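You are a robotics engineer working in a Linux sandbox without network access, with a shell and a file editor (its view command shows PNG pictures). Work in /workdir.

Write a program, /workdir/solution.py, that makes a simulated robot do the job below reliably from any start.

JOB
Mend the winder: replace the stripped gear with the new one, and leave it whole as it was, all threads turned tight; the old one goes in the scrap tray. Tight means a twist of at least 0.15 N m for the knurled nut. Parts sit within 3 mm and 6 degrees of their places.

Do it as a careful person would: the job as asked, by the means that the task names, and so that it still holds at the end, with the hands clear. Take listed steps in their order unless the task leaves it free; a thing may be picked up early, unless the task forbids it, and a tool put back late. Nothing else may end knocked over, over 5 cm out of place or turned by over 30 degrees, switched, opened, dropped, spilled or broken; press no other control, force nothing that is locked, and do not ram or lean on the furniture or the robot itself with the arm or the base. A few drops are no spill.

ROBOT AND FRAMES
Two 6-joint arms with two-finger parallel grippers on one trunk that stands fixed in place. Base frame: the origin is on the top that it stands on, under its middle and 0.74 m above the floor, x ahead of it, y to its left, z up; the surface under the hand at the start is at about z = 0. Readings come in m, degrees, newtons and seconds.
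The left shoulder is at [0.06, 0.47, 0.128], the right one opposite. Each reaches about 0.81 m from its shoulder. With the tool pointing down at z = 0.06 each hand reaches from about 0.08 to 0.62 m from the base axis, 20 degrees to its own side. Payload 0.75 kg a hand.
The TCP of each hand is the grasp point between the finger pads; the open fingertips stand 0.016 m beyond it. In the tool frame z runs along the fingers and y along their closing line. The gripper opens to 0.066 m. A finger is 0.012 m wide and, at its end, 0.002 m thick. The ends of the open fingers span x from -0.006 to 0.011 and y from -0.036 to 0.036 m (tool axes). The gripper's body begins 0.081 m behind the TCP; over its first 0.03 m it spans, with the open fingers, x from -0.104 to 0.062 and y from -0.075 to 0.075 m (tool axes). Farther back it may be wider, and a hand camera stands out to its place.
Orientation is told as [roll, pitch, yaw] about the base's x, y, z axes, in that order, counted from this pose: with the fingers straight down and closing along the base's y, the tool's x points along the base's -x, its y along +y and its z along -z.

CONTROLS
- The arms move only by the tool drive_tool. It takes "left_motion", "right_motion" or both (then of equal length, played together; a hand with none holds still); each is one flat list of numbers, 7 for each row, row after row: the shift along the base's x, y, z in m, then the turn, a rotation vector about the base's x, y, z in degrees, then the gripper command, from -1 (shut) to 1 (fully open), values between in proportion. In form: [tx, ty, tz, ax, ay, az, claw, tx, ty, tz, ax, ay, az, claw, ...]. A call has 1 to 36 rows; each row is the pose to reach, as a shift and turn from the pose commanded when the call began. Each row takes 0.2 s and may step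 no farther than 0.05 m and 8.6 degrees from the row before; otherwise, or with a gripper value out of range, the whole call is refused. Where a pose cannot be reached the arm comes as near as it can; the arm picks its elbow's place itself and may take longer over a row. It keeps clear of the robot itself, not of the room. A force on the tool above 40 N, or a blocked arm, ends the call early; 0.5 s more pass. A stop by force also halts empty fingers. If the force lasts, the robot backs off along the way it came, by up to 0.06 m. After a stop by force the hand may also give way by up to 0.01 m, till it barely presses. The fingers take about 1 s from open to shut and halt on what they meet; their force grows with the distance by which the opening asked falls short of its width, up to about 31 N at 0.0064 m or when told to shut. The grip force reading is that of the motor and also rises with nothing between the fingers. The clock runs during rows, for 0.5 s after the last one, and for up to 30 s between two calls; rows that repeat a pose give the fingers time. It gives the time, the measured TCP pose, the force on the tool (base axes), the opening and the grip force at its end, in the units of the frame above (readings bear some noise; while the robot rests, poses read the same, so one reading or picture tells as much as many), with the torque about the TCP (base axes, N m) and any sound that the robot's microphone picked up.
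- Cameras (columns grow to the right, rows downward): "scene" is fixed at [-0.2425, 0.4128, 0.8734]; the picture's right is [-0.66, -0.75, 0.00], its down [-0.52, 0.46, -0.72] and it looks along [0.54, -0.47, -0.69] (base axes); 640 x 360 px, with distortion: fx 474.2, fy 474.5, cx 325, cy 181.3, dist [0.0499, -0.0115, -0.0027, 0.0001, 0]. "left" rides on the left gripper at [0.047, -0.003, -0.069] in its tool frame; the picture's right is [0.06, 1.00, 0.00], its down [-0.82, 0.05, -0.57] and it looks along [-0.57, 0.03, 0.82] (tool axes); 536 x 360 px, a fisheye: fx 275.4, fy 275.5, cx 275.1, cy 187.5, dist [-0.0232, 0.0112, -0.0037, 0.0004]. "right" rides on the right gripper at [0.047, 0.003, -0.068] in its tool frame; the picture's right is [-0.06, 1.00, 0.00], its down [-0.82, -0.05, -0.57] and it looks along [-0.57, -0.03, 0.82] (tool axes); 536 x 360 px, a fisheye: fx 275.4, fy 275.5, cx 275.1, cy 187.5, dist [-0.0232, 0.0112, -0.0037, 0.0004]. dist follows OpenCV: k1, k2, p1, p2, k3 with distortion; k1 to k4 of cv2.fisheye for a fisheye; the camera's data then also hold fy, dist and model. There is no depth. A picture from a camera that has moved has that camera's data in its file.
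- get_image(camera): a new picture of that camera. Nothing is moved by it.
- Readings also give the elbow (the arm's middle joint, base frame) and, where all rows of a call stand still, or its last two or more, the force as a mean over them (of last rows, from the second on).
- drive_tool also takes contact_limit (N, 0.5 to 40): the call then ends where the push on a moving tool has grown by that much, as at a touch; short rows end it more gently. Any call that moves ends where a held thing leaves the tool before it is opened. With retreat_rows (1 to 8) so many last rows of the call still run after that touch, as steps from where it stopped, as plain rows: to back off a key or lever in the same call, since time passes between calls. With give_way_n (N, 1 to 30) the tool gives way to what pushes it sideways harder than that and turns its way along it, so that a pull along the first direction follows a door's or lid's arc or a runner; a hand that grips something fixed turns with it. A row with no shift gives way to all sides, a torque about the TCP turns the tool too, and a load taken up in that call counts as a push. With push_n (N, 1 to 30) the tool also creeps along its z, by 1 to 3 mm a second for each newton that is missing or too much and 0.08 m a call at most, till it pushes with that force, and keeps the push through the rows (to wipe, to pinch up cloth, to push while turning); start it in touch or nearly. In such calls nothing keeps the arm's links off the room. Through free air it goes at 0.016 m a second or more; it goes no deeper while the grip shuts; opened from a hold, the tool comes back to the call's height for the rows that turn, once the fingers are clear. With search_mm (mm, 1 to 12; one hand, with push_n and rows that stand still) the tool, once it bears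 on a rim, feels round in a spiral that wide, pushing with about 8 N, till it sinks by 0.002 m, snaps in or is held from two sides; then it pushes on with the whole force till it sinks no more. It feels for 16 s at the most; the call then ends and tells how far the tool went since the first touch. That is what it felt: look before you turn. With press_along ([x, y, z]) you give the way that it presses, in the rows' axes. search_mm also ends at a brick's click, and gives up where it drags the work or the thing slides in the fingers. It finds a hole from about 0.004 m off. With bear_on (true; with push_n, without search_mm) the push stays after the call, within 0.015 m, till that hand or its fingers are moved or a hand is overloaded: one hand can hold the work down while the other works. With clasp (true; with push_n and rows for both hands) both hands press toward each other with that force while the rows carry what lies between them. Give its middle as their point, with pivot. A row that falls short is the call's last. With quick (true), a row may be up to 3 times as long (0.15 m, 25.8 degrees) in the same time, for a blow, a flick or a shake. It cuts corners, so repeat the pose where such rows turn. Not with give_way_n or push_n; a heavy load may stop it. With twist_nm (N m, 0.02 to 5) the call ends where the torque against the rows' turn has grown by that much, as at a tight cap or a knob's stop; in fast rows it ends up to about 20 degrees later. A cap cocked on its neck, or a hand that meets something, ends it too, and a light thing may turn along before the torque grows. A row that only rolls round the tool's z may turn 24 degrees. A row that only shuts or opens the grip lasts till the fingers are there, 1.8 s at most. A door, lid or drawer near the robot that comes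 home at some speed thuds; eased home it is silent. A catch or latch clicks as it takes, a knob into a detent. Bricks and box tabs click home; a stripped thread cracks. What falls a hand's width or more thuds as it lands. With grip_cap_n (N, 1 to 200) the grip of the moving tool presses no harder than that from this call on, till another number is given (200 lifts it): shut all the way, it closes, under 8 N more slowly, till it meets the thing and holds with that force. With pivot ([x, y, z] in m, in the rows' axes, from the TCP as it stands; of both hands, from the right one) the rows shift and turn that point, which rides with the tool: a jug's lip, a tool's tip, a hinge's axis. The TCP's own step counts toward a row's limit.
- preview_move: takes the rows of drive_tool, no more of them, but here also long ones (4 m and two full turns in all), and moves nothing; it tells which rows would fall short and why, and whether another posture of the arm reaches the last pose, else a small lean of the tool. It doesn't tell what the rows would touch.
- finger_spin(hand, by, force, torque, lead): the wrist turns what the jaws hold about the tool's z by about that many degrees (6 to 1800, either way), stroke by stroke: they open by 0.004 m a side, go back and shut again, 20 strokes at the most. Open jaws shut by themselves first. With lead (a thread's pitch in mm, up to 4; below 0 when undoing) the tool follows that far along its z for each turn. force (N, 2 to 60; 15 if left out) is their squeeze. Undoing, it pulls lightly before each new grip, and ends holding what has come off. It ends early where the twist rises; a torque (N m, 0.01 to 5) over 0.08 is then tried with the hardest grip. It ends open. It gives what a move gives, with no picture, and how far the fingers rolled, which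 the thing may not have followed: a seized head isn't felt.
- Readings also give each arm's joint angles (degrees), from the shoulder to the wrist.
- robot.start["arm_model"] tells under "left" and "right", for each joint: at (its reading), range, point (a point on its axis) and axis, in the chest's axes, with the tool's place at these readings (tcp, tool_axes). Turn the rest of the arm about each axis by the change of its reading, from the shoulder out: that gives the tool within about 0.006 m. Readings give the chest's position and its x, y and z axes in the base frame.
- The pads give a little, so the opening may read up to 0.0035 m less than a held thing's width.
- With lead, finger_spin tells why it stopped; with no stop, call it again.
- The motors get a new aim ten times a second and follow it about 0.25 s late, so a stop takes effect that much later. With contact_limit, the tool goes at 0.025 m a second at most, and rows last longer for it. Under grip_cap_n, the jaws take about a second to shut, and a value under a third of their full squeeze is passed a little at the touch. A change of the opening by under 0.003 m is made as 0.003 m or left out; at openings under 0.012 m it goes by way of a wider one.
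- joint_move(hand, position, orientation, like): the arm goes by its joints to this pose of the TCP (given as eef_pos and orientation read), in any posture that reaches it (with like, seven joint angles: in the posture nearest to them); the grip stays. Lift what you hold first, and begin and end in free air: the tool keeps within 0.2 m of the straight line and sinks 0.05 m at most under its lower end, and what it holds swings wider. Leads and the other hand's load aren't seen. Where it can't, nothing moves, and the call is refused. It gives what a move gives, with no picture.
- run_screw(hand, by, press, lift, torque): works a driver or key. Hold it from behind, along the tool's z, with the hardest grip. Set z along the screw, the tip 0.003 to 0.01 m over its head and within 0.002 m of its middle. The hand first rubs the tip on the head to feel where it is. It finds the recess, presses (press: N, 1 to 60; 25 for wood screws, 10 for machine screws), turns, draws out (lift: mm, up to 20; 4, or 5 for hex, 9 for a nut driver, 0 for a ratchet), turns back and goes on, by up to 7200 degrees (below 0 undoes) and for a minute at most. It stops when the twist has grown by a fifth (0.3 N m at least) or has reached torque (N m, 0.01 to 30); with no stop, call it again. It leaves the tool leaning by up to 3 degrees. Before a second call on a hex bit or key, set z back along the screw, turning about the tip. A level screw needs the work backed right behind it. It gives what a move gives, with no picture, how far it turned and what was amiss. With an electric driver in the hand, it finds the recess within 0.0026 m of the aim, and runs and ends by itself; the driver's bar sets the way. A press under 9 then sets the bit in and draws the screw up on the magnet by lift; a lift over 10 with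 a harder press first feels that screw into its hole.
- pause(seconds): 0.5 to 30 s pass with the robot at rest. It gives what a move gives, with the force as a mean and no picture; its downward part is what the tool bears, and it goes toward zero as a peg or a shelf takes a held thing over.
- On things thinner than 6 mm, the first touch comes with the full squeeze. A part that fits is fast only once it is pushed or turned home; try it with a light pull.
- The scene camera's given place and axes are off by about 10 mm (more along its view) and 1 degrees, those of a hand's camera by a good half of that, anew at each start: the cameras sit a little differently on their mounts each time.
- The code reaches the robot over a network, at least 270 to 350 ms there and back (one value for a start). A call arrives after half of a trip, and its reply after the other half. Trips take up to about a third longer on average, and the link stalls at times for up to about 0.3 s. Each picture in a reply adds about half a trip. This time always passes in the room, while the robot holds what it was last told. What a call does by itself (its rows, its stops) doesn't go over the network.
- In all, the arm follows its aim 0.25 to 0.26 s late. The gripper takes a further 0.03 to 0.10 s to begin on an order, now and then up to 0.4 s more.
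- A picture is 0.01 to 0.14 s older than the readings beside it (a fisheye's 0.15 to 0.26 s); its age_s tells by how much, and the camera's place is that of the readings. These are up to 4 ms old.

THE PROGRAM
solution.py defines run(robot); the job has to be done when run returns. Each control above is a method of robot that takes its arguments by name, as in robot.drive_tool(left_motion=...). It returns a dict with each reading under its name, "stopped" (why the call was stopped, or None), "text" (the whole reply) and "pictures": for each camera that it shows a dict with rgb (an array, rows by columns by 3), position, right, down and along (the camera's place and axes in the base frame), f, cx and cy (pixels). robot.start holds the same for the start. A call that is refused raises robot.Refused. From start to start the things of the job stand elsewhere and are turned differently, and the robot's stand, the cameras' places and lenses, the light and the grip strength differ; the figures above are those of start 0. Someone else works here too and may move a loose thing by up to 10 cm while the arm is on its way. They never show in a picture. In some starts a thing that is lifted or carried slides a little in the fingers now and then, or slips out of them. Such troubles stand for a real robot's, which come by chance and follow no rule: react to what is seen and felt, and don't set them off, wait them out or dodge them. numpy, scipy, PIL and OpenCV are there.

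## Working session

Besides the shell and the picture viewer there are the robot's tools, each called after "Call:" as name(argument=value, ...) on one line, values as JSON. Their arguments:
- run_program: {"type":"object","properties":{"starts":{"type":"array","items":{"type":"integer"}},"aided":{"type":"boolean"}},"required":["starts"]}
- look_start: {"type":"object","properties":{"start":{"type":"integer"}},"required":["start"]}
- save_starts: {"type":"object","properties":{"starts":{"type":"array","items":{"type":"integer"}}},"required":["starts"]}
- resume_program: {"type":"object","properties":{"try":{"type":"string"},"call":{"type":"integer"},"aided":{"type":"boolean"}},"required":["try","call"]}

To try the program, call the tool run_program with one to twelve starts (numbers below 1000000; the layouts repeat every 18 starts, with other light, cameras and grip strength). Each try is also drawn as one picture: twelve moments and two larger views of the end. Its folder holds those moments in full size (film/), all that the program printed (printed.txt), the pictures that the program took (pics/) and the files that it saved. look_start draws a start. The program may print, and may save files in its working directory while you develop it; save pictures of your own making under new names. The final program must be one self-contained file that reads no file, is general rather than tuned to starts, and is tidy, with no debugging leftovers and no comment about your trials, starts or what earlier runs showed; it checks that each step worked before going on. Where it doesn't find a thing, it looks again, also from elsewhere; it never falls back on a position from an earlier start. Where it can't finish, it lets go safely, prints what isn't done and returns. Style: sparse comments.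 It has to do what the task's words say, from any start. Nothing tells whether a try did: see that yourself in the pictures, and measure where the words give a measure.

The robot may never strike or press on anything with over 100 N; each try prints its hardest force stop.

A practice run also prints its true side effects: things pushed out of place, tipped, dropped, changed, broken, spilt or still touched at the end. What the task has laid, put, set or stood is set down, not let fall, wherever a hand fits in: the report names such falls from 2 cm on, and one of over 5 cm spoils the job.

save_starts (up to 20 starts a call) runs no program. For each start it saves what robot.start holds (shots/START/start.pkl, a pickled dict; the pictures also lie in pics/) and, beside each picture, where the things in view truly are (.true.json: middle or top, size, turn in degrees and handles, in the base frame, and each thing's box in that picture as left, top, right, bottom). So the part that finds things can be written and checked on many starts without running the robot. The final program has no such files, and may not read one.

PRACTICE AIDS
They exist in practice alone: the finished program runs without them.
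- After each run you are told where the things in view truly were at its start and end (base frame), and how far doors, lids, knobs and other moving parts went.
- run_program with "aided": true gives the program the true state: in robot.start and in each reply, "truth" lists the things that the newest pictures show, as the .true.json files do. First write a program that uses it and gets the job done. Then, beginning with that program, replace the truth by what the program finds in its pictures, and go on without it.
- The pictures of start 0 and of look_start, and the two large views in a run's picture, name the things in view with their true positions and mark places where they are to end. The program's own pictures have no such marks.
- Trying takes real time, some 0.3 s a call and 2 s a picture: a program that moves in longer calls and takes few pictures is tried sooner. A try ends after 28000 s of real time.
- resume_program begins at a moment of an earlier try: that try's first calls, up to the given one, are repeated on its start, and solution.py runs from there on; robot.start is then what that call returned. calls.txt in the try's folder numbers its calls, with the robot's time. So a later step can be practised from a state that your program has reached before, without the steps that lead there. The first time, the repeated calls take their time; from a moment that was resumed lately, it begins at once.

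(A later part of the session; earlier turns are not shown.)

```bash
cd /workdir && cat src/e_world.py src/dev.py
```

```text
# ---------------------------------------------------------------- what is where

TIP = pose((0, 0, 0.014))
PLAY = np.array([1 * MM, 1 * MM, 0.5 * DEG])
FINE, NEAR, WIDE, WIDEST = (3.5, 3, 2.5), (8, 5, 3, 2.5), (14, 10, 7, 5, 3, 2.5), (20, 16, 14, 10, 7, 5, 3, 2.5)


class Table:
    """Which cells of the table top the cameras have seen bare."""

    cell = 5 * MM
    grid = lattice((-0.1, -0.7), (0.7, 0.7), cell)

    def __init__(self):
        self.bare, self.taken = np.zeros((2, *self.grid.shape[:2]), bool)

    def note(self, view, cam, scene):
        light = view.raw[..., 2]
        plain = (view.misfit(TABLE, view.raw) < 12) & (np.abs(light - cv2.medianBlur(light, 5)) < 0.04)
        plain &= cv2.morphologyEx(light, cv2.MORPH_GRADIENT, np.ones((3, 3))) < 0.13
        plain, seen = view.tones_at(cam, self.grid, cv2.blur(plain.astype(np.float32), (3, 3)))
        ways = apply(inv(cam), self.grid)
        seen = ndimage.binary_erosion(seen, iterations=2) & (np.linalg.norm(ways, axis=2) < 1.6 * cam[2, 3])
        uncovered = cast(cam, unit(ways.reshape(-1, 3)), scene)[1].reshape(seen.shape) == TABLE
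        self.bare |= seen & uncovered & (plain > 0.5)
        self.taken = (self.taken | seen & (plain < 0.5)) & ndimage.binary_erosion(uncovered, iterations=3, border_value=1)

    def cells(self, points):
        index = np.round((points[..., :2] - self.grid[0, 0, :2]) / self.cell).astype(int)
        return tuple(np.moveaxis(index.clip(0, np.array(self.bare.shape) - 1), -1, 0))

    def may_hold(self, points):
        """Where a fallen part is worth seeking: off the trunk's foot and the clutter."""
        clutter = ndimage.binary_closing(ndimage.binary_opening(self.taken), iterations=4)
        return ~clutter[self.cells(points)] & (np.hypot(points[..., 0], points[..., 1]) > 0.07) & (points[..., 0] > 0)

    def heights(self, clouds, margin, clutter=0.04):
        """The height of whatever stands within the margin of each cell; what was not seen bare counts as low clutter."""
        top = np.where(self.bare & ~self.taken, 0.0, clutter)
        for cloud in clouds:
            np.maximum.at(top, self.cells(cloud), np.maximum(cloud[:, 2], MM))
        return ndimage.maximum_filter(top, 2 * round(margin / self.cell) + 1)

    def depths(self, points, heights):
        """How far each point lies under the top of things."""
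        return heights[self.cells(points)] - points[..., 2]


class World:
    """Keeps the arms' joint errors and the parts' poses in step with the hand cameras' pictures."""

    def __init__(self, robot):
        self.robot, self.table = robot, Table()
        self.arms = self.left, self.right = Arm(robot, "left"), Arm(robot, "right")
        self.parts = make_parts()
        (self.winder, self.cone, self.crank, self.cone_nut, self.crank_nut, self.cover,
         self.old, self.new, self.scrap, self.spares) = self.parts
        self.nuts = self.cone_nut, self.crank_nut
        for part in self.parts[1:7]:
            self.seat(part, 0)
        # Covariance of each arm's joint and camera errors, and of the x, y and yaw of the winder and of its cover on it.
        one = np.r_[np.array([1.5, 1.5, 1.5, 2.5, 3, 2.5]) * DEG, 0.7 * MM, 0.7 * MM, 0.5 * DEG, 0.5 * DEG]
        self.doubt = np.diag(np.r_[one, one, 0, 0, 0, 0.2 * PLAY] ** 2)

    def seat(self, part, yaw):
        turns = part is self.crank or bool(part.cog)
        part.place(self.winder, flat(*part.home[:3, 3], yaw * turns), slack(0.3, 0.5, 0, 2) * turns)
        part.seated = True

    def where(self, thing):
        if thing is None:
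            return np.eye(4)
        return thing.hand if isinstance(thing, Arm) else self.where(thing.parent) @ thing.T

    def cloud(self, part):
        return apply(self.where(part), part.cloud)

    def lose(self, part):
        if part is not self.winder:
            part.place(None, self.where(part), TUMBLED)
            part.seated, part.fallen = False, part.grip is not None
        part.lost = True

    def known(self, *without):
        if self.winder.T is None:
            return []
        return [part for part in self.parts if (part is self.winder or not part.lost)
                and part not in without and part.parent not in without]

    def scene(self, *without):
        return [(self.where(part), part.solids) for part in self.known(*without)]

    def clouds(self, *without):
        return [self.cloud(part) for part in self.known(*without)]

    def held(self, arm):
        return next((part for part in self.parts if part.parent is arm), None)

    def blinded(self, arm):
        """The cover, when held, fills nearly all of the hand's picture."""
        return self.cover.parent is arm

    def jolt(self, shift=2 * MM, twist=1 * DEG):
        """The winder stands loose and may have moved by about this much; so may its cover while no nut holds it."""
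        play = 0.4 * PLAY * (not any(nut.seated for nut in self.nuts))
        self.doubt = self.doubt + np.diag(np.r_[np.zeros(20), shift, shift, twist, play] ** 2)

    # ------------------------------------------------------------ looking

    def picture(self, arm):
        view = View(self.robot.get_image(camera=arm.side)["pictures"][arm.side], arm.white)
        if arm.white is None:
            mount = find_mount(view, arm.mount, arm.gap)
            if mount is None:
                raise Setback(f"the {arm.side} camera does not show its fingers clearly")
            arm.mount = mount
        hide_fingers(view, arm.mount, arm.gap)
        if arm.white is None:
            view.white = arm.white = view.table_tone(arm.hand @ arm.mount)
        return view

    def find_teeth(self, arm, view, gear):
        play = np.clip(3 * gear.slack[0], 1.5 * MM, 7 * MM)
        T, clear = tooth_phase(view, arm.hand @ arm.mount, self.where(gear), gear.cog, self.scene(), play)
        gear.cog.edges = clear > 0.025
        if gear.cog.edges:
            gear.T = inv(self.where(gear.parent)) @ T
        return gear.cog.edges

    def fit(self, arm, view, wanted, reaches):
        """Fit arm, winder and loose parts to a picture. Gives each part's share of edges found, and a way to take the fit back."""
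        if wanted[0].cog and self.find_teeth(arm, view, wanted[0]):
            reaches = FINE
        known, own = self.known(), slice(0, 6) if arm is self.left else slice(10, 16)
        loose = [part for part in wanted if part.slack.any()]
        prior = np.diag(np.concatenate([np.zeros(26)] + [part.slack[part.slack > 0] for part in loose]) ** 2)
        prior[:26, :26] = self.doubt
        prior[own, own] += np.eye(6) * (0.08 * DEG + min(0.012 * np.abs(arm.q - arm.seen_at)[:3].sum(), 0.5 * DEG)) ** 2
        prior[20:23, 20:23] += np.diag([0.2 * MM, 0.2 * MM, 0.1 * DEG]) ** 2
        information, doubt, seen_at = np.linalg.inv(prior), self.doubt, arm.seen_at
        arms_before, before = [(a.bias, a.mount) for a in self.arms], {part: part.T for part in known}

        def put(x):
            for a, (bias, mount), y in zip(self.arms, arms_before, (x[:10], x[10:20])):
                a.bias = bias + y[:6]
                a.mount = nudged(TIP, np.r_[y[6:8], 0, y[8:10], 0]) @ inv(TIP) @ mount
            for part, y in ((self.winder, x[20:23]), (self.cover, x[23:26]))[:1 + self.cover.seated]:
                part.T = nudged(before[part], np.r_[y[:2], 0, 0, 0, y[2]])
            k = 26
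            for part in loose:
                d, free = np.zeros(6), part.slack > 0
                d[free], k = x[k:k + free.sum()], k + free.sum()
                part.T = nudged(before[part], d)
            hand = arm.hand
            return hand @ arm.mount, [hand @ part.T if part.parent is arm else self.where(part) for part in known]

        def take_back():
            put(0 * x)
            self.doubt, arm.seen_at = doubt, seen_at

        x = np.zeros(len(prior))
        for reach in reaches:
            edges = Edges(view, put(x)[0], self.scene(), [known.index(part) for part in wanted], reach)
            x, H = robust_step(lambda y: edges.offsets(view, *put(y)), x, information, 0.25 * reach, edges.found)
        good, shares = edges.found & (np.abs(edges.offsets(view, *put(x))) < 1.2), {}
        for part in wanted:
            mine = np.isin(edges.owner, [i for i, p in enumerate(known) if part in (p, p.parent)])
            if mine.sum() >= 10:
                shares[part] = good[mine].mean()
        if self.winder in shares:
            self.doubt, arm.seen_at = np.linalg.inv(H)[:26, :26], arm.q
        return shares, take_back

    def match(self, arm, view, wanted, tries, least=0.5):
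        """Fit as many of the wanted parts as the picture bears out; gives those."""
        while wanted:
            misfits = []
            for reaches in tries:
                shares, take_back = self.fit(arm, view, wanted, reaches)
                misfits.append([part for part, share in shares.items() if share < (least if part is self.winder else 0.5)])
                if not misfits[-1]:
                    return set(shares)
                take_back()
            astray = min(misfits, key=lambda parts: (self.winder in parts, len(parts)))
            wanted = [part for part in wanted if part not in astray and part.parent not in astray]
        return set()

    def look(self, arm, view, *parts, tries=None, least=0.5):
        """Bring the scene in line with a picture; gives the parts that it shows where they were expected."""
        tries = tries or ((WIDE, NEAR) if np.abs(arm.q - arm.seen_at).max() > 15 * DEG else (NEAR, WIDE))
        wanted = [part for part in self.known() if part in (self.winder, *parts) or part.parent in (self.winder, arm)]
        seen = self.match(arm, view, [part for part in wanted if not part.cog], tries, least)
        for gear in wanted:
            if gear.cog and gear in (*parts, self.held(arm)) and (self.match(arm, view, [gear], tries) or gear.cog.edges):
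                seen.add(gear)
        return seen

    # ------------------------------------------------------------ seeking

    def patch(self, arm, view, part, span):
        cam = arm.hand @ arm.mount
        centre = cam[:3, 3] if part.T is None else self.cloud(part).mean(0)
        if span:
            centre = centre * LEVEL + UP * min(part.cloud[:, 2].mean(), 0.03)
        thing = [(np.eye(4), part.solids)] + [(p.T, p.solids) for p in self.parts if p.parent is part]
        return Search(view, cam, self.scene(part), thing, centre, span, self.table.may_hold if span and part.fallen else None)

    def yaws(self, part, rest):
        """The turns at which to seek a part; the two that look much alike end for end keep to their last one."""
        if part in (self.winder, self.cover) and part.T is not None:
            return yaw_of(self.where(part)) + np.arange(-60, 61, 15) * DEG
        return np.arange(0, part.period or (2 * np.pi if abs(rest[2, 2]) < 0.99 else 0.1), 15 * DEG)

    def search_winder(self, arm, view, span):
        winder, before, doubt = self.winder, self.winder.T, self.doubt
        T, fit = self.patch(arm, view, winder, span).best(winder.rests[0], self.yaws(winder, winder.rests[0]))
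        if fit > 0.12:
            winder.T = T
            self.jolt(0.05, 10 * DEG)
            if winder in self.look(arm, view, tries=(WIDE, NEAR), least=0.6):
                winder.lost = False
                return True
        winder.T, self.doubt = before, doubt
        return False

    def trial(self, arm, view, part):
        """Fit a guessed pose of a part alone, the first time from afar; gives its share of edges found."""
        for reaches in (WIDE, NEAR):
            shares, take_back = self.fit(arm, view, [part], reaches)
            T = part.T
            take_back()
            part.T = T
        return shares.get(part, 0)

    def search(self, arm, view, part, span):
        """Seek a part anywhere within the span of its last place, or of the camera if it has none."""
        if part is self.winder:
            return self.search_winder(arm, view, span)
        patch, before, lost = self.patch(arm, view, part, span), (part.parent, part.T, part.slack), part.lost
        guesses = [(*patch.best(rest, self.yaws(part, rest)), None, TUMBLED if part.fallen else 1.5 * LAID)
                   for rest in (part.rests if part.fallen else part.rests[:1])]
        if part.fallen:
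            home = raised(part.home, min(part.strokes_out, 6) * MM)
            guesses.append((home, patch.evidence(self.winder.T @ home)[1], self.winder, MOUNTED))
        guesses = [guess for guess in guesses if guess[1] > 0.12]
        guesses.sort(key=lambda guess: -guess[1] * patch.evidence(self.where(guess[2]) @ guess[0])[0])
        best, found = 0, None
        for T, fit, parent, loose in guesses[:8]:
            part.place(parent, T, loose)
            share = self.trial(arm, view, part)
            if share < 0.5:
                part.T = T
            explained, agreed = patch.evidence(self.where(part))
            score = explained * (0.3 + share) * (1.15 if tilt_of(part.T) < 10 * DEG else 1)
            if score > best and share + agreed > 1.15:
                best, found = score, (parent, part.T, loose)
        part.place(*(found or before))
        if not found:
            part.lost = lost
            return False
        T = inv(self.winder.T) @ self.where(part)
        if part.fallen and norm((T - part.home)[:2, 3]) < 6 * MM and tilt_of(T) < 10 * DEG:
            part.place(self.winder, T, MOUNTED)
        self.look(arm, view, part, tries=(WIDE, NEAR))
        return True

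    def shows_colours(self, arm, view, part):
        return self.patch(arm, view, part, 0).evidence(self.where(part))[1] > 0.4

    def see(self, arm, part, mounted=False):
        """Look at a part, and at the winder if the part is on it or meant for it; what has moved is sought nearby."""
        view = self.picture(arm)
        seen = self.look(arm, view, part)
        if (mounted or part.parent is self.winder) and self.winder not in seen and not self.blinded(arm):
            if not self.search(arm, view, self.winder, 0.12):
                self.lose(self.winder)
                return False
            seen = self.look(arm, view, part)
        if part in seen:
            return True
        if part.parent is arm:
            part.slack = 4 * HELD
            seen, part.slack = self.look(arm, view, part, tries=(WIDEST, WIDE)), HELD
            return part in seen or part.fallen and self.shows_colours(arm, view, part)
        found = self.shows_colours(arm, view, part) if part.parent else self.search(arm, view, part, 0.12)
        if not found:
            self.lose(part)
        return found

    def check(self, arm, part, mounted=False):
        if not self.see(arm, part, mounted):
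            raise Setback(f"the {'winder' if self.winder.lost else part.name} is not where it should be")


# ---------------------------------------------------------------- DEV ONLY
import pickle, os, time, sys, traceback, functools
np.set_printoptions(linewidth=200, suppress=True, precision=1)
U = np.array([MM] * 3 + [DEG] * 3)
DEV = dict(out=None, depth=0, robot=None, draw=True)
def say(*a):
    r = DEV['robot']
    if DEV['out']: print('%4d %5.0f ' % (r.n, r.clock) + '  ' * DEV['depth'], *a, file=DEV['out'], flush=True)
class Spy:
    def __init__(s, robot):
        s.r = robot; s.start = robot.start; s.Refused = robot.Refused; s.n = 0; s.log = []; s.clock = robot.start.get('clock', 0)
        s.truth = robot.start.get('truth'); s.winder = None; s.moves = []
    def __getattr__(s, name):
        f = getattr(s.r, name)
        def call(**k):
            try: r = f(**k)
            except s.Refused as e:
                say('REFUSED', name, e); raise
            s.n += 1
            s.truth = r.get('truth', s.truth); s.clock = r.get('clock', s.clock)
            s.log.append((s.n, name, k, {a: b for a, b in r.items() if a != 'pictures'}))
            extra = [l for l in r['text'].split('\n') if not l.startswith(('left_', 'right_', 'chest', 'clock', 'taken', 'left joints', 'right joints', 'stops so far'))]
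            if extra or r.get('stopped'): say('!!', name, {a: b for a, b in k.items() if 'motion' not in a}, extra, r.get('stopped') or '')
            return r
        return call
def draw_sight(view, edges, name):
    sc = 2
    im = cv2.resize(view.rgb.astype(np.uint8)[..., ::-1], None, fx=sc, fy=sc, interpolation=cv2.INTER_CUBIC).copy()
    cs, _ = cv2.findContours(cv2.resize(view.free, None, fx=sc, fy=sc), cv2.RETR_LIST, cv2.CHAIN_APPROX_SIMPLE); cv2.drawContours(im, cs, -1, (160, 80, 0))
    for e in edges:
        for p, a, o in zip(e.uv, e.aim, e.found):
            cv2.circle(im, tuple(np.round((p + .5) * sc - .5).astype(int)), 1, (255, 0, 255) if not o else (0, 255, 0) if norm(a - p) < 1 else (0, 0, 255), -1)
    cv2.imwrite(name, im, [cv2.IMWRITE_JPEG_QUALITY, 88])
class Keep(pickle.Pickler):
    def reducer_override(s, o):
        if isinstance(o, (View, Edges)): return (int, ())
        return NotImplemented
    def persistent_id(s, o): return 'robot' if isinstance(o, Spy) else None
def register():
    import types
    m = sys.modules.setdefault('sol', types.ModuleType('sol'))
    for n, c in list(globals().items()):
        if isinstance(c, type) and c.__module__ in ('<run_path>', '__main__', 'sol', 'solution'):
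            c.__module__ = 'sol'; setattr(m, n, c)
def save(obj, name):
    register()
    with open(name, 'wb') as f: Keep(f).dump(obj)
def load(name, robot):
    class Un(pickle.Unpickler):
        def persistent_load(s, p): return robot
        def find_class(s, m, n): return globals()[n] if m == 'sol' else super().find_class(m, n)
    with open(name, 'rb') as f: return Un(f).load()
TRUE = {'winder': 'yarn winder', 'cone': 'winding cone', 'crank': 'winder crank', 'cone nut': 'knurled nut', 'crank nut': 'knurled nut', 'cover': 'gear cover',
        'old gear': 'stripped gear', 'new gear': 'new gear', 'scrap tray': 'scrap tray', 'spares tray': 'blue spares tray'}
def vs_truth(w, part, truth=None):
    r = DEV['robot']; truth = truth or r.truth
    if not truth or part.T is None or w.winder.T is None: return ''
    for t in truth:
        if t['name'] == 'yarn winder' and r: r.winder = t
    tw = r.winder if r else next((t for t in truth if t['name'] == 'yarn winder'), None)
    c = apply(w.where(part), (part.cloud.min(0) + part.cloud.max(0)) / 2)
    ts = [t for t in truth if t['name'] == TRUE[part.name] and 'yaw' in t]
    if not ts or not tw: return '(no truth)'
    t = min(ts, key=lambda t: norm(np.array(t['centre']) - c))
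    W = flat(*tw['centre'][:2], 0, tw['yaw'] * DEG)
    if part is w.winder: return 'abs err %s yaw %.1f true %s %.0f' % ((c - t['centre'])[:2] / MM, wrap(yaw_of(part.T) - t['yaw'] * DEG) / DEG, np.array(t['centre'][:2]) / MM, t['yaw'])
    a, b = apply(inv(w.winder.T), c), apply(inv(W), t['centre'])
    per = part.period or (2 * np.pi / 22 if 'gear' in part.name else 2 * np.pi)
    return 'true %s yaw %.0f tilt %s | err %s yaw %.1f tilt %.1f' % (b / MM, wrap((t['yaw'] - tw['yaw']) * DEG) / DEG, t['tilt'], (a - b) / MM,
        wrap(yaw_of(w.where(part)) - yaw_of(w.winder.T) - (t['yaw'] - tw['yaw']) * DEG, per) / DEG, tilt_of(w.where(part)) / DEG)
def brief(v):
    if isinstance(v, Part): return v.name
    if isinstance(v, Arm): return v.side
    if isinstance(v, np.ndarray): return '%s/%.0f' % (v[:3, 3] / MM, yaw_of(v) / DEG if v[2, 2] > 0 else hand_yaw(v) / DEG) if v.shape == (4, 4) else ''
    if isinstance(v, (set, list, tuple)): return '[' + ','.join(map(brief, v)) + ']'
    if isinstance(v, float): return '%.4g' % v
    if isinstance(v, (str, int, bool, np.bool_)) or v is None: return str(v)
    return ''
def state(a):
    return 'hand %s lean %.1f j7 %.0f Fz %.1f gap %.1f' % (brief(a.hand), 180 - tilt_of(a.hand) / DEG, a.q[5] / DEG, a.borne, a.gap / MM)
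def trace(cls, name, after=None, enter=True):
    f = getattr(cls, name)
    @functools.wraps(f)
    def g(self, *a, **k):
        head = name + ' ' + ' '.join(filter(None, map(brief, a)))
        if enter: say(head)
        DEV['depth'] += 1
        try: r = f(self, *a, **k)
        except Trouble as e:
            say('RAISED in', name, e); raise
        finally: DEV['depth'] -= 1
        if after: say(('' if enter else head), '->', brief(r), after(self, r, *a, **k))
        return r
    setattr(cls, name, g)
FITS = []
def after_look(w, r, arm, view, *parts, **k):
    fits, FITS[:] = list(FITS), []
    if not fits: return ''
    if DEV['draw']: draw_sight(view, [e for e, _ in fits[-2:]], 's%04d.jpg' % DEV['robot'].n)
    text = ' / '.join(' '.join('%s %.2f' % (p.name, s) for p, s in shares.items() if p in parts or p is w.winder or p.parent is arm or s < .5) for _, shares in fits)
    return text + ''.join('\n' + ' ' * 22 + p.name + ': ' + vs_truth(w, p) for p in (parts or [w.winder]) if vs_truth(w, p))
def after_picture(w, r, arm):
    save(w, 'c%04d.pkl' % DEV['robot'].n); return state(arm)
def watch_fits():
    init, fit = Edges.__init__, World.fit
    def e_init(s, *a): init(s, *a); DEV['edges'] = s
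    def w_fit(w, arm, view, wanted, reaches):
        r = fit(w, arm, view, wanted, reaches)
        if sys._getframe(1).f_code.co_name != 'trial': FITS.append((DEV['edges'], r[0]))
        return r
    Edges.__init__, World.fit = e_init, w_fit
    f = globals()['tooth_phase']
    def tp(view, cam, T, *a):
        r = f(view, cam, T, *a); say('teeth %.3f' % r[1], (inv(T) @ r[0])[:2, 3] / MM, '%.1f' % (yaw_of(inv(T) @ r[0]) / DEG)); return r
    globals()['tooth_phase'] = tp
    trace(World, 'look', after_look, False)
    trace(World, 'search', lambda w, r, arm, view, part, *a, **k: vs_truth(w, part))
    trace(World, 'trial', lambda w, r, arm, view, part: vs_truth(w, part).split('|')[-1], False)
    trace(Search, 'evidence', lambda s, r, *a: '%.0f %.2f' % r, False)
def watch():
    for n in 'take park discard put_on press_home undo tighten find free_hands give_up survey withdraw'.split(): trace(Job, n)
    watch_fits()
    trace(World, 'picture', after_picture, False)
    trace(Job, 'travel', lambda w, r, arm, *a, **k: state(arm), False)
    trace(Job, 'lower', lambda w, r, arm, *a, **k: state(arm), False)
    trace(Job, 'set_round', lambda w, r, arm, nut: 'out %d' % nut.strokes_out, False)
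    trace(Planner, 'choose_spot', lambda w, r, *a, **k: '' if r[1] is None else 'tilt %.0f' % (tilt_of(r[1]) / DEG), False)
    trace(Planner, 'choose_grip', lambda w, r, part, goal: 'lean %.0f' % (norm(lean_of(r[2])) / DEG), False)
    trace(Arm, 'align', lambda a, r, goal, point, *x, **k: 'miss %s' % ((apply(goal, point) - apply(a.hand, point)) / MM), False)
    trace(Arm, 'jaws', lambda a, r, *x: state(a), False)
    trace(Arm, 'spin', lambda a, r, *x: state(a), False)
    learn = Arm.learn
    def a_learn(a, start, path):
        DEV['robot'].moves.append((DEV['robot'].n, a.side, start, np.array(path), a.q, a.unsure.copy())); learn(a, start, path)
    Arm.learn = a_learn
plain_run, plain_steps, plain_carry = run, Job.steps, Job.carry_out
FIRST, LAST, RESUME, SCENE = 0, 99, None, None
def dev_steps(job):
    steps = SCENE(job, plain_steps(job)) if SCENE else plain_steps(job)
    job.names = {id(step): (k, name) for k, (name, step) in enumerate(steps)}
    return steps[FIRST:LAST + 1]
def dev_carry(job, step):
    k, name = job.names.get(id(step), (99, '?')); say('=====', k, name); save(job, 'step%02d.pkl' % k); plain_carry(job, step)
def start_number(robot):
    import glob
    for f in glob.glob('/workdir/shots/*/start.pkl'):
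        s = pickle.load(open(f, 'rb'))
        if np.allclose(s['pictures']['scene']['position'], robot.start['pictures']['scene']['position'], atol=1e-4): return int(f.split('/')[-2])
def run(robot):
    global Job
    robot = DEV['robot'] = Spy(robot); DEV['out'] = open('dev.txt', 'w'); watch(); Job.steps, Job.carry_out = dev_steps, dev_carry
    real, t0 = Job, time.process_time()
    try:
        if RESUME:
            job = load(RESUME, robot)
            Job = lambda robot: job
        plain_run(robot)
    except Exception:
        say(traceback.format_exc()); print(traceback.format_exc()[-400:])
    finally:
        Job = real; say('END cpu %.0f' % (time.process_time() - t0)); save(robot.log, 'log.pkl'); save(robot.moves, 'moves.pkl')
```

```bash
cd /workdir && cat tmp/zerr.py tmp/views.py tmp/nutlow.py tmp/allstates.sh tmp/mockall.sh; cat tmp/mock.py
```

```text
from views import *
import re
class R0: n=0;clock=0;truth=None;winder=None
DEV['robot']=R0
def free_fit(v,cam,scene,wanted,sig,about):
    """camera shifted/turned freely about a point"""
    x=np.zeros(6);info=np.diag(1/sig**2);P=pose(about)
    c=lambda y:nudged(P,y)@inv(P)@cam
    for reach in (5,3,2.5,2.5):
        e=Edges(v,c(x),scene,wanted,reach)
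        x,H=robust_step(lambda y:e.offsets(v,c(y),[T for T,_ in scene]),x,info,.25*reach,e.found)
    r=e.offsets(v,c(x),[T for T,_ in scene])[e.found]
    return x,np.sqrt(np.diag(np.linalg.inv(H))),len(r),np.median(abs(r))
if __name__=='__main__':
  for arg in sys.argv[1:]:
    run,*ns=arg.split(':');V=views(run)
    for n in map(int,ns):
        w,a,v,truth=get(*V[n]);R0.truth=truth;p=w.held(a) or min(w.nuts,key=lambda p:norm(w.where(p)[:3,3]-a.hand[:3,3]))
        T0=p.T.copy();w.look(a,v,p);known=w.known();sc=w.scene();cam=a.hand@a.mount;c=w.cloud(p).mean(0)
        x,s,k,m=free_fit(v,cam,sc,[i for i,q in enumerate(known) if q is w.winder or q.parent is w.winder and q is not p and not q.cog],slack(10,10,3,3),c)
        y,t,l,mm=free_fit(v,cam,sc,[known.index(p)],slack(10,10,.01,.01),c)
        print(run[9:],n,vs_truth(w,p,truth).split('|')[1][:22],'inhand',(inv(a.hand)@w.where(p))[:3,3]/MM,'tilt %.1f'%((180-tilt_of(inv(a.hand)@w.where(p))/DEG)),'| W',x/U,'sz %.1f'%(s[2]/MM),k,'%.2f'%m,'| nut',-y[:3]/MM,'sz %.1f'%(t[2]/MM),l,'%.2f'%mm)
from lib import *
def views(run):
    """(n, world, arm, view, truth) for each picture of a run"""
    log=load(f'/workdir/runs/{run}/log.pkl',None)
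    shots=[(n,k['camera'],r.get('truth')) for n,name,k,r in log if name=='get_image']
    files=sorted((int(os.path.basename(f).split('_')[0]),f) for f in glob.glob(f'/workdir/runs/{run}/pics/*.png'))
    files=[x for x in files if x[0]>0][-len(shots):]
    out={}
    for (n,side,truth),(i,f) in zip(shots,files):
        assert side in f
        out[n]=(run,n,i,side,truth)
    return out
def get(run,n,i,side,truth):
    w=load(f'/workdir/runs/{run}/c{n:04d}.pkl',None); a=getattr(w,side)
    v=View(pic(run,i,side),a.white); hide_fingers(v,a.mount,a.gap)
    return w,a,v,truth
def topview(v,cam,T,z,x0,x1,y0,y1,s=6):
    X,Y=np.meshgrid(np.arange(x0,x1,1/s),np.arange(y1,y0,-1/s))
    P=np.c_[X.ravel(),Y.ravel(),np.full(X.size,z)]*MM
    uv=v.project(apply(inv(cam)@T,P)).reshape(*X.shape,2)
    im=sample(v.rgb,uv).clip(0,255).astype(np.uint8)[...,::-1].copy()
    for x in range(int(np.ceil(x0/10))*10,int(x1),10): cv2.putText(im,str(x),(int((x-x0)*s)-8,16),0,.35,(255,255,0));cv2.line(im,(int((x-x0)*s),0),(int((x-x0)*s),6),(255,255,0))
    for y in range(int(np.ceil(y0/10))*10,int(y1),10): cv2.putText(im,str(y),(8,int((y1-y)*s)+4),0,.35,(255,255,0));cv2.line(im,(0,int((y1-y)*s)),(6,int((y1-y)*s)),(255,255,0))
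    return im
SHOW=np.array([(128,128,128),(190,230,245),(255,255,255),(200,190,190),(70,70,70),(140,110,60),(130,160,0),(255,80,0),(0,220,240),(0,120,255),(110,160,200),(0,0,220)],np.uint8)
def classes(v):
    mis=np.array([v.misfit(c,v.raw) for c in range(12)]);im=SHOW[mis.argmin(0)];im[mis.min(0)>14]=(120,0,120);im[v.free==0]=0
    return im
def true_at(w,truth,name):
    """a thing's true centre, carried into the program's frame by way of the winder"""
    tw=next(t for t in truth if t['name']=='yarn winder');t=next(t for t in truth if t['name']==name)
    return apply(w.winder.T@inv(flat(*tw['centre'][:2],0,tw['yaw']*DEG)),t['centre'])
def upgrade(w):
    if len(w.doubt)==23:
        d=np.diag(np.r_[np.zeros(23),PLAY*(1 if w.new.seated else .2)]**2);d[:23,:23]=w.doubt;w.doubt=d
    return w
_get=get
def get(*a):
    w,*r=_get(*a);return (upgrade(w),*r)
from views import *
import re
class R0: n=0;clock=0;truth=None;winder=None
DEV['robot']=R0
for run in sys.argv[2:]:
    V=views(run);log={n:(name,k,r) for n,name,k,r in load(f'/workdir/runs/{run}/log.pkl',None)}
    txt=open(f'/workdir/runs/{run}/dev.txt').read();out=[]
    for m in re.finditer(r'^ *(\d+) +\d+ +lower (\w+) .* -> (\w+)',txt,re.M):
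        n=int(m[1]);k=max(j for j in V if j<n)
        w,a,v,truth=get(*V[k]);p=w.held(a)
        if p is None or sys.argv[1] not in p.name or norm((inv(w.winder.T)@w.where(p)-p.home)[:2,3])>.01: continue
        if out and out[-1][0]==k: continue
        w.look(a,v,p);e=np.array(re.search(r'err \[(.*?)\]',vs_truth(w,p,truth))[1].split(),float);s=''
        for j in range(k,n+1):
            if j>k: a.take(log[j][2])
            d=(inv(w.winder.T)@w.where(p)-p.home)[:3,3]/MM
            s+=' (%.1f,%.1f,%.0f F%.0f)'%(*d,a.borne)
        out.append((k,'%s %d %s e(%.1f,%.1f,%.1f) reach %.0f%s'%(run[9:],k,m[3][0],*e,a.spare_reach(a.hand)/MM,s)))
    print('\n'.join(o for _,o in out[:int(os.environ.get('N',99))]))
ls /workdir/runs | grep ^015_ | xargs -P2 -n6 python /workdir/tmp/replay.py
cd /workdir; ./mk.sh pass
ls tmp/state | xargs -P2 -I{} sh -c 'python tmp/mock.py {} 2>&1 | tail -3 | tr "\n" " " | cut -c1-200; echo' | grep .
for n in $(ls tmp/state); do grep -c LIMIT tmp/mock/$n/dev.txt | grep -v '^0'; echo -n "$n: "; grep -h "choose_grip" tmp/mock/$n/dev.txt | sed -E 's/.*choose_grip ([a-z ]+) (None|\[).*-> \[([a-z])[a-z]+,.*,(True|False)\] lean ([0-9]+).*/\3\5\4/' | sed 's/0True//; s/True//; s/0False/-/' | tr '\n' ',' ; tail -1 tmp/mock/$n/dev.txt; done
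"""Dry run of solution.py against a kinematic stand-in: catches slips of the pen."""
import runpy,pickle,sys,numpy as np,cv2,os,json
from scipy.spatial.transform import Rotation
sys.path.insert(0,'/workdir/tmp')
from lay import things_of
n=int(sys.argv[1]);os.makedirs(f'/workdir/tmp/mock/{n}',exist_ok=True);os.chdir(f'/workdir/tmp/mock/{n}')
G=runpy.run_path('/workdir/solution.py');G=G['run'].__globals__
class Refused(Exception):pass
things=things_of(n)+things_of(n+18)
JOB=[]
class Robot:
    Refused=Refused
    def __init__(s):
        s.start=pickle.load(open(f'/workdir/shots/{n}/start.pkl','rb'))
        s.arms={k:G['Arm'](s,k) for k in('left','right')};s.t=0;s.r=dict(s.start);s.r.pop('pictures');s.r.pop('truth',0)
        s.C={k:a.command.copy() for k,a in s.arms.items()};s.short=0
    def reply(s):
        s.r.update(stopped=None,text='clock',clock=s.t);return dict(s.r)
    def drive_tool(s,left_motion=None,right_motion=None,**k):
        for side,m in(('left',left_motion),('right',right_motion)):
            if m is None:continue
            m=np.array(m).reshape(-1,7);assert 1<=len(m)<=36,len(m);assert abs(m[:,6]).max()<=1
            a=s.arms[side];C0=last=s.C[side]
            for row in m:
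                T=G['nudged'](C0,np.r_[row[:3],np.radians(row[3:6])]);d=G['gap_between'](T,last);last=T
                roll=np.linalg.norm(d[:3])<1e-4 and np.linalg.norm(np.cross(d[3:],T[:3,2]))<1e-3
                assert np.linalg.norm(d[:3])<=.05 and np.degrees(np.linalg.norm(d[3:]))<=(24 if roll else 8.6),d
                a.aim=a.solve(T,a.aim);s.t+=.2
                sag,b=a.give(a.aim);e=a.aim-sag-a.q;a.q=a.q+e-e.clip(-b,b)
                q=np.degrees(a.aim)
                if not(abs(q[5])<175 and abs(q[0])<175 and -104<q[1]<70 and 2<q[2]<178 and -105<q[4]<126): G['say']('LIMIT',q)
            s.C[side]=T;s.t+=.85
            T=a.forward(a.q)
            q=np.zeros(7);q[[0,1,3,4,5,6]]=np.degrees(a.q)*a.signs
            w=JOB[0];near=min([p for p in w.parts[1:8] if p.T is not None] if w.winder.T is not None else [w.cone],key=lambda p:0 if w.winder.T is None else np.linalg.norm((w.where(p)@p.grip.T)[:3,3]-G['apply'](T,G['PAD'])))
            s.r.update({side+'_eef_pos':T[:3,3],side+'_orientation':Rotation.from_matrix(T[:3,:3]@G['TOOL_DOWN']).as_euler('xyz',degrees=True),side+'_joint angles':q,side+'_finger_gap':max(near.grip.width if not near.fallen or near.handle is None or G['tilt_of'](w.where(near))<.5 else near.handle.width,(row[6]+1)*.033)})
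        return s.reply()
    def pause(s,seconds): s.t+=seconds;return s.reply()
    def finger_spin(s,**k): s.t+=6;r=s.reply();r['stopped']='rose to the torque';return r
    def get_image(s,camera): s.t+=.7;return {'pictures':{camera:s.start['pictures'][camera]},'text':'taken','stopped':None}
W=G['World'];J=G['Job']
def look(self,arm,view,*parts,**k): return {self.winder,*parts}
def picture(self,arm): self.robot.get_image(camera=arm.side);JOB[:]=[self]
def search(self,arm,view,part,span):
    if part.fallen: part.place(None,part.grounded(part.T),G['TUMBLED']);return True
    t=next((t for t in things if t['name']==G['TRUE'][part.name]),None) or dict(next(t for t in things if t['name']=='new gear'),foot_top_z=[0,0])
    part.place(None,G['flat'](*t['centre'][:2],t['foot_top_z'][0],np.radians(t['yaw'])),part.slack);return True
def note(self,*a):
    g=self.grid;self.bare[:]=(g[...,0]>0.04)&(g[...,0]<.42)&(np.abs(g[...,1])<.46)&(np.hypot(g[...,0],g[...,1])>.08)
sr=J.set_round
def set_round(self,arm,nut):
    nut.T=G['raised'](nut.home,.00088*min(nut.strokes_out,7));return sr(self,arm,nut)
def lower(self,arm,goal,enough,*a,**k):
    arm.glide(goal,pace=.005,free=False);arm.snapped=bool(a) and a[0]==26;return arm.hand[2,3]<enough
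W.look,W.picture,W.search,G['Table'].note,J.set_round,J.lower=look,picture,search,note,set_round,lower
init=W.__init__
def ini(self,r): init(self,r);JOB[:]=[self]
W.__init__=ini
G['draw_sight']=lambda *a:0;G['save']=lambda *a:0
r=Robot()
state=f'/workdir/tmp/state/{n}/step01.pkl'
if os.path.exists(state):
    job=G['load'](state,r);JOB[:]=[job];G['RESUME'],G['FIRST']=state,1
    for a in job.arms:
        b=r.arms[a.side];b.q,b.aim,r.C[a.side]=a.q,a.aim,a.command.copy()
    ld=G['load']
    def load(f,robot):
        JOB[:]=[ld(f,robot)];return JOB[0]
    G['load']=load
G['run'](r);print(n,'sim time %.0f'%r.t)
```

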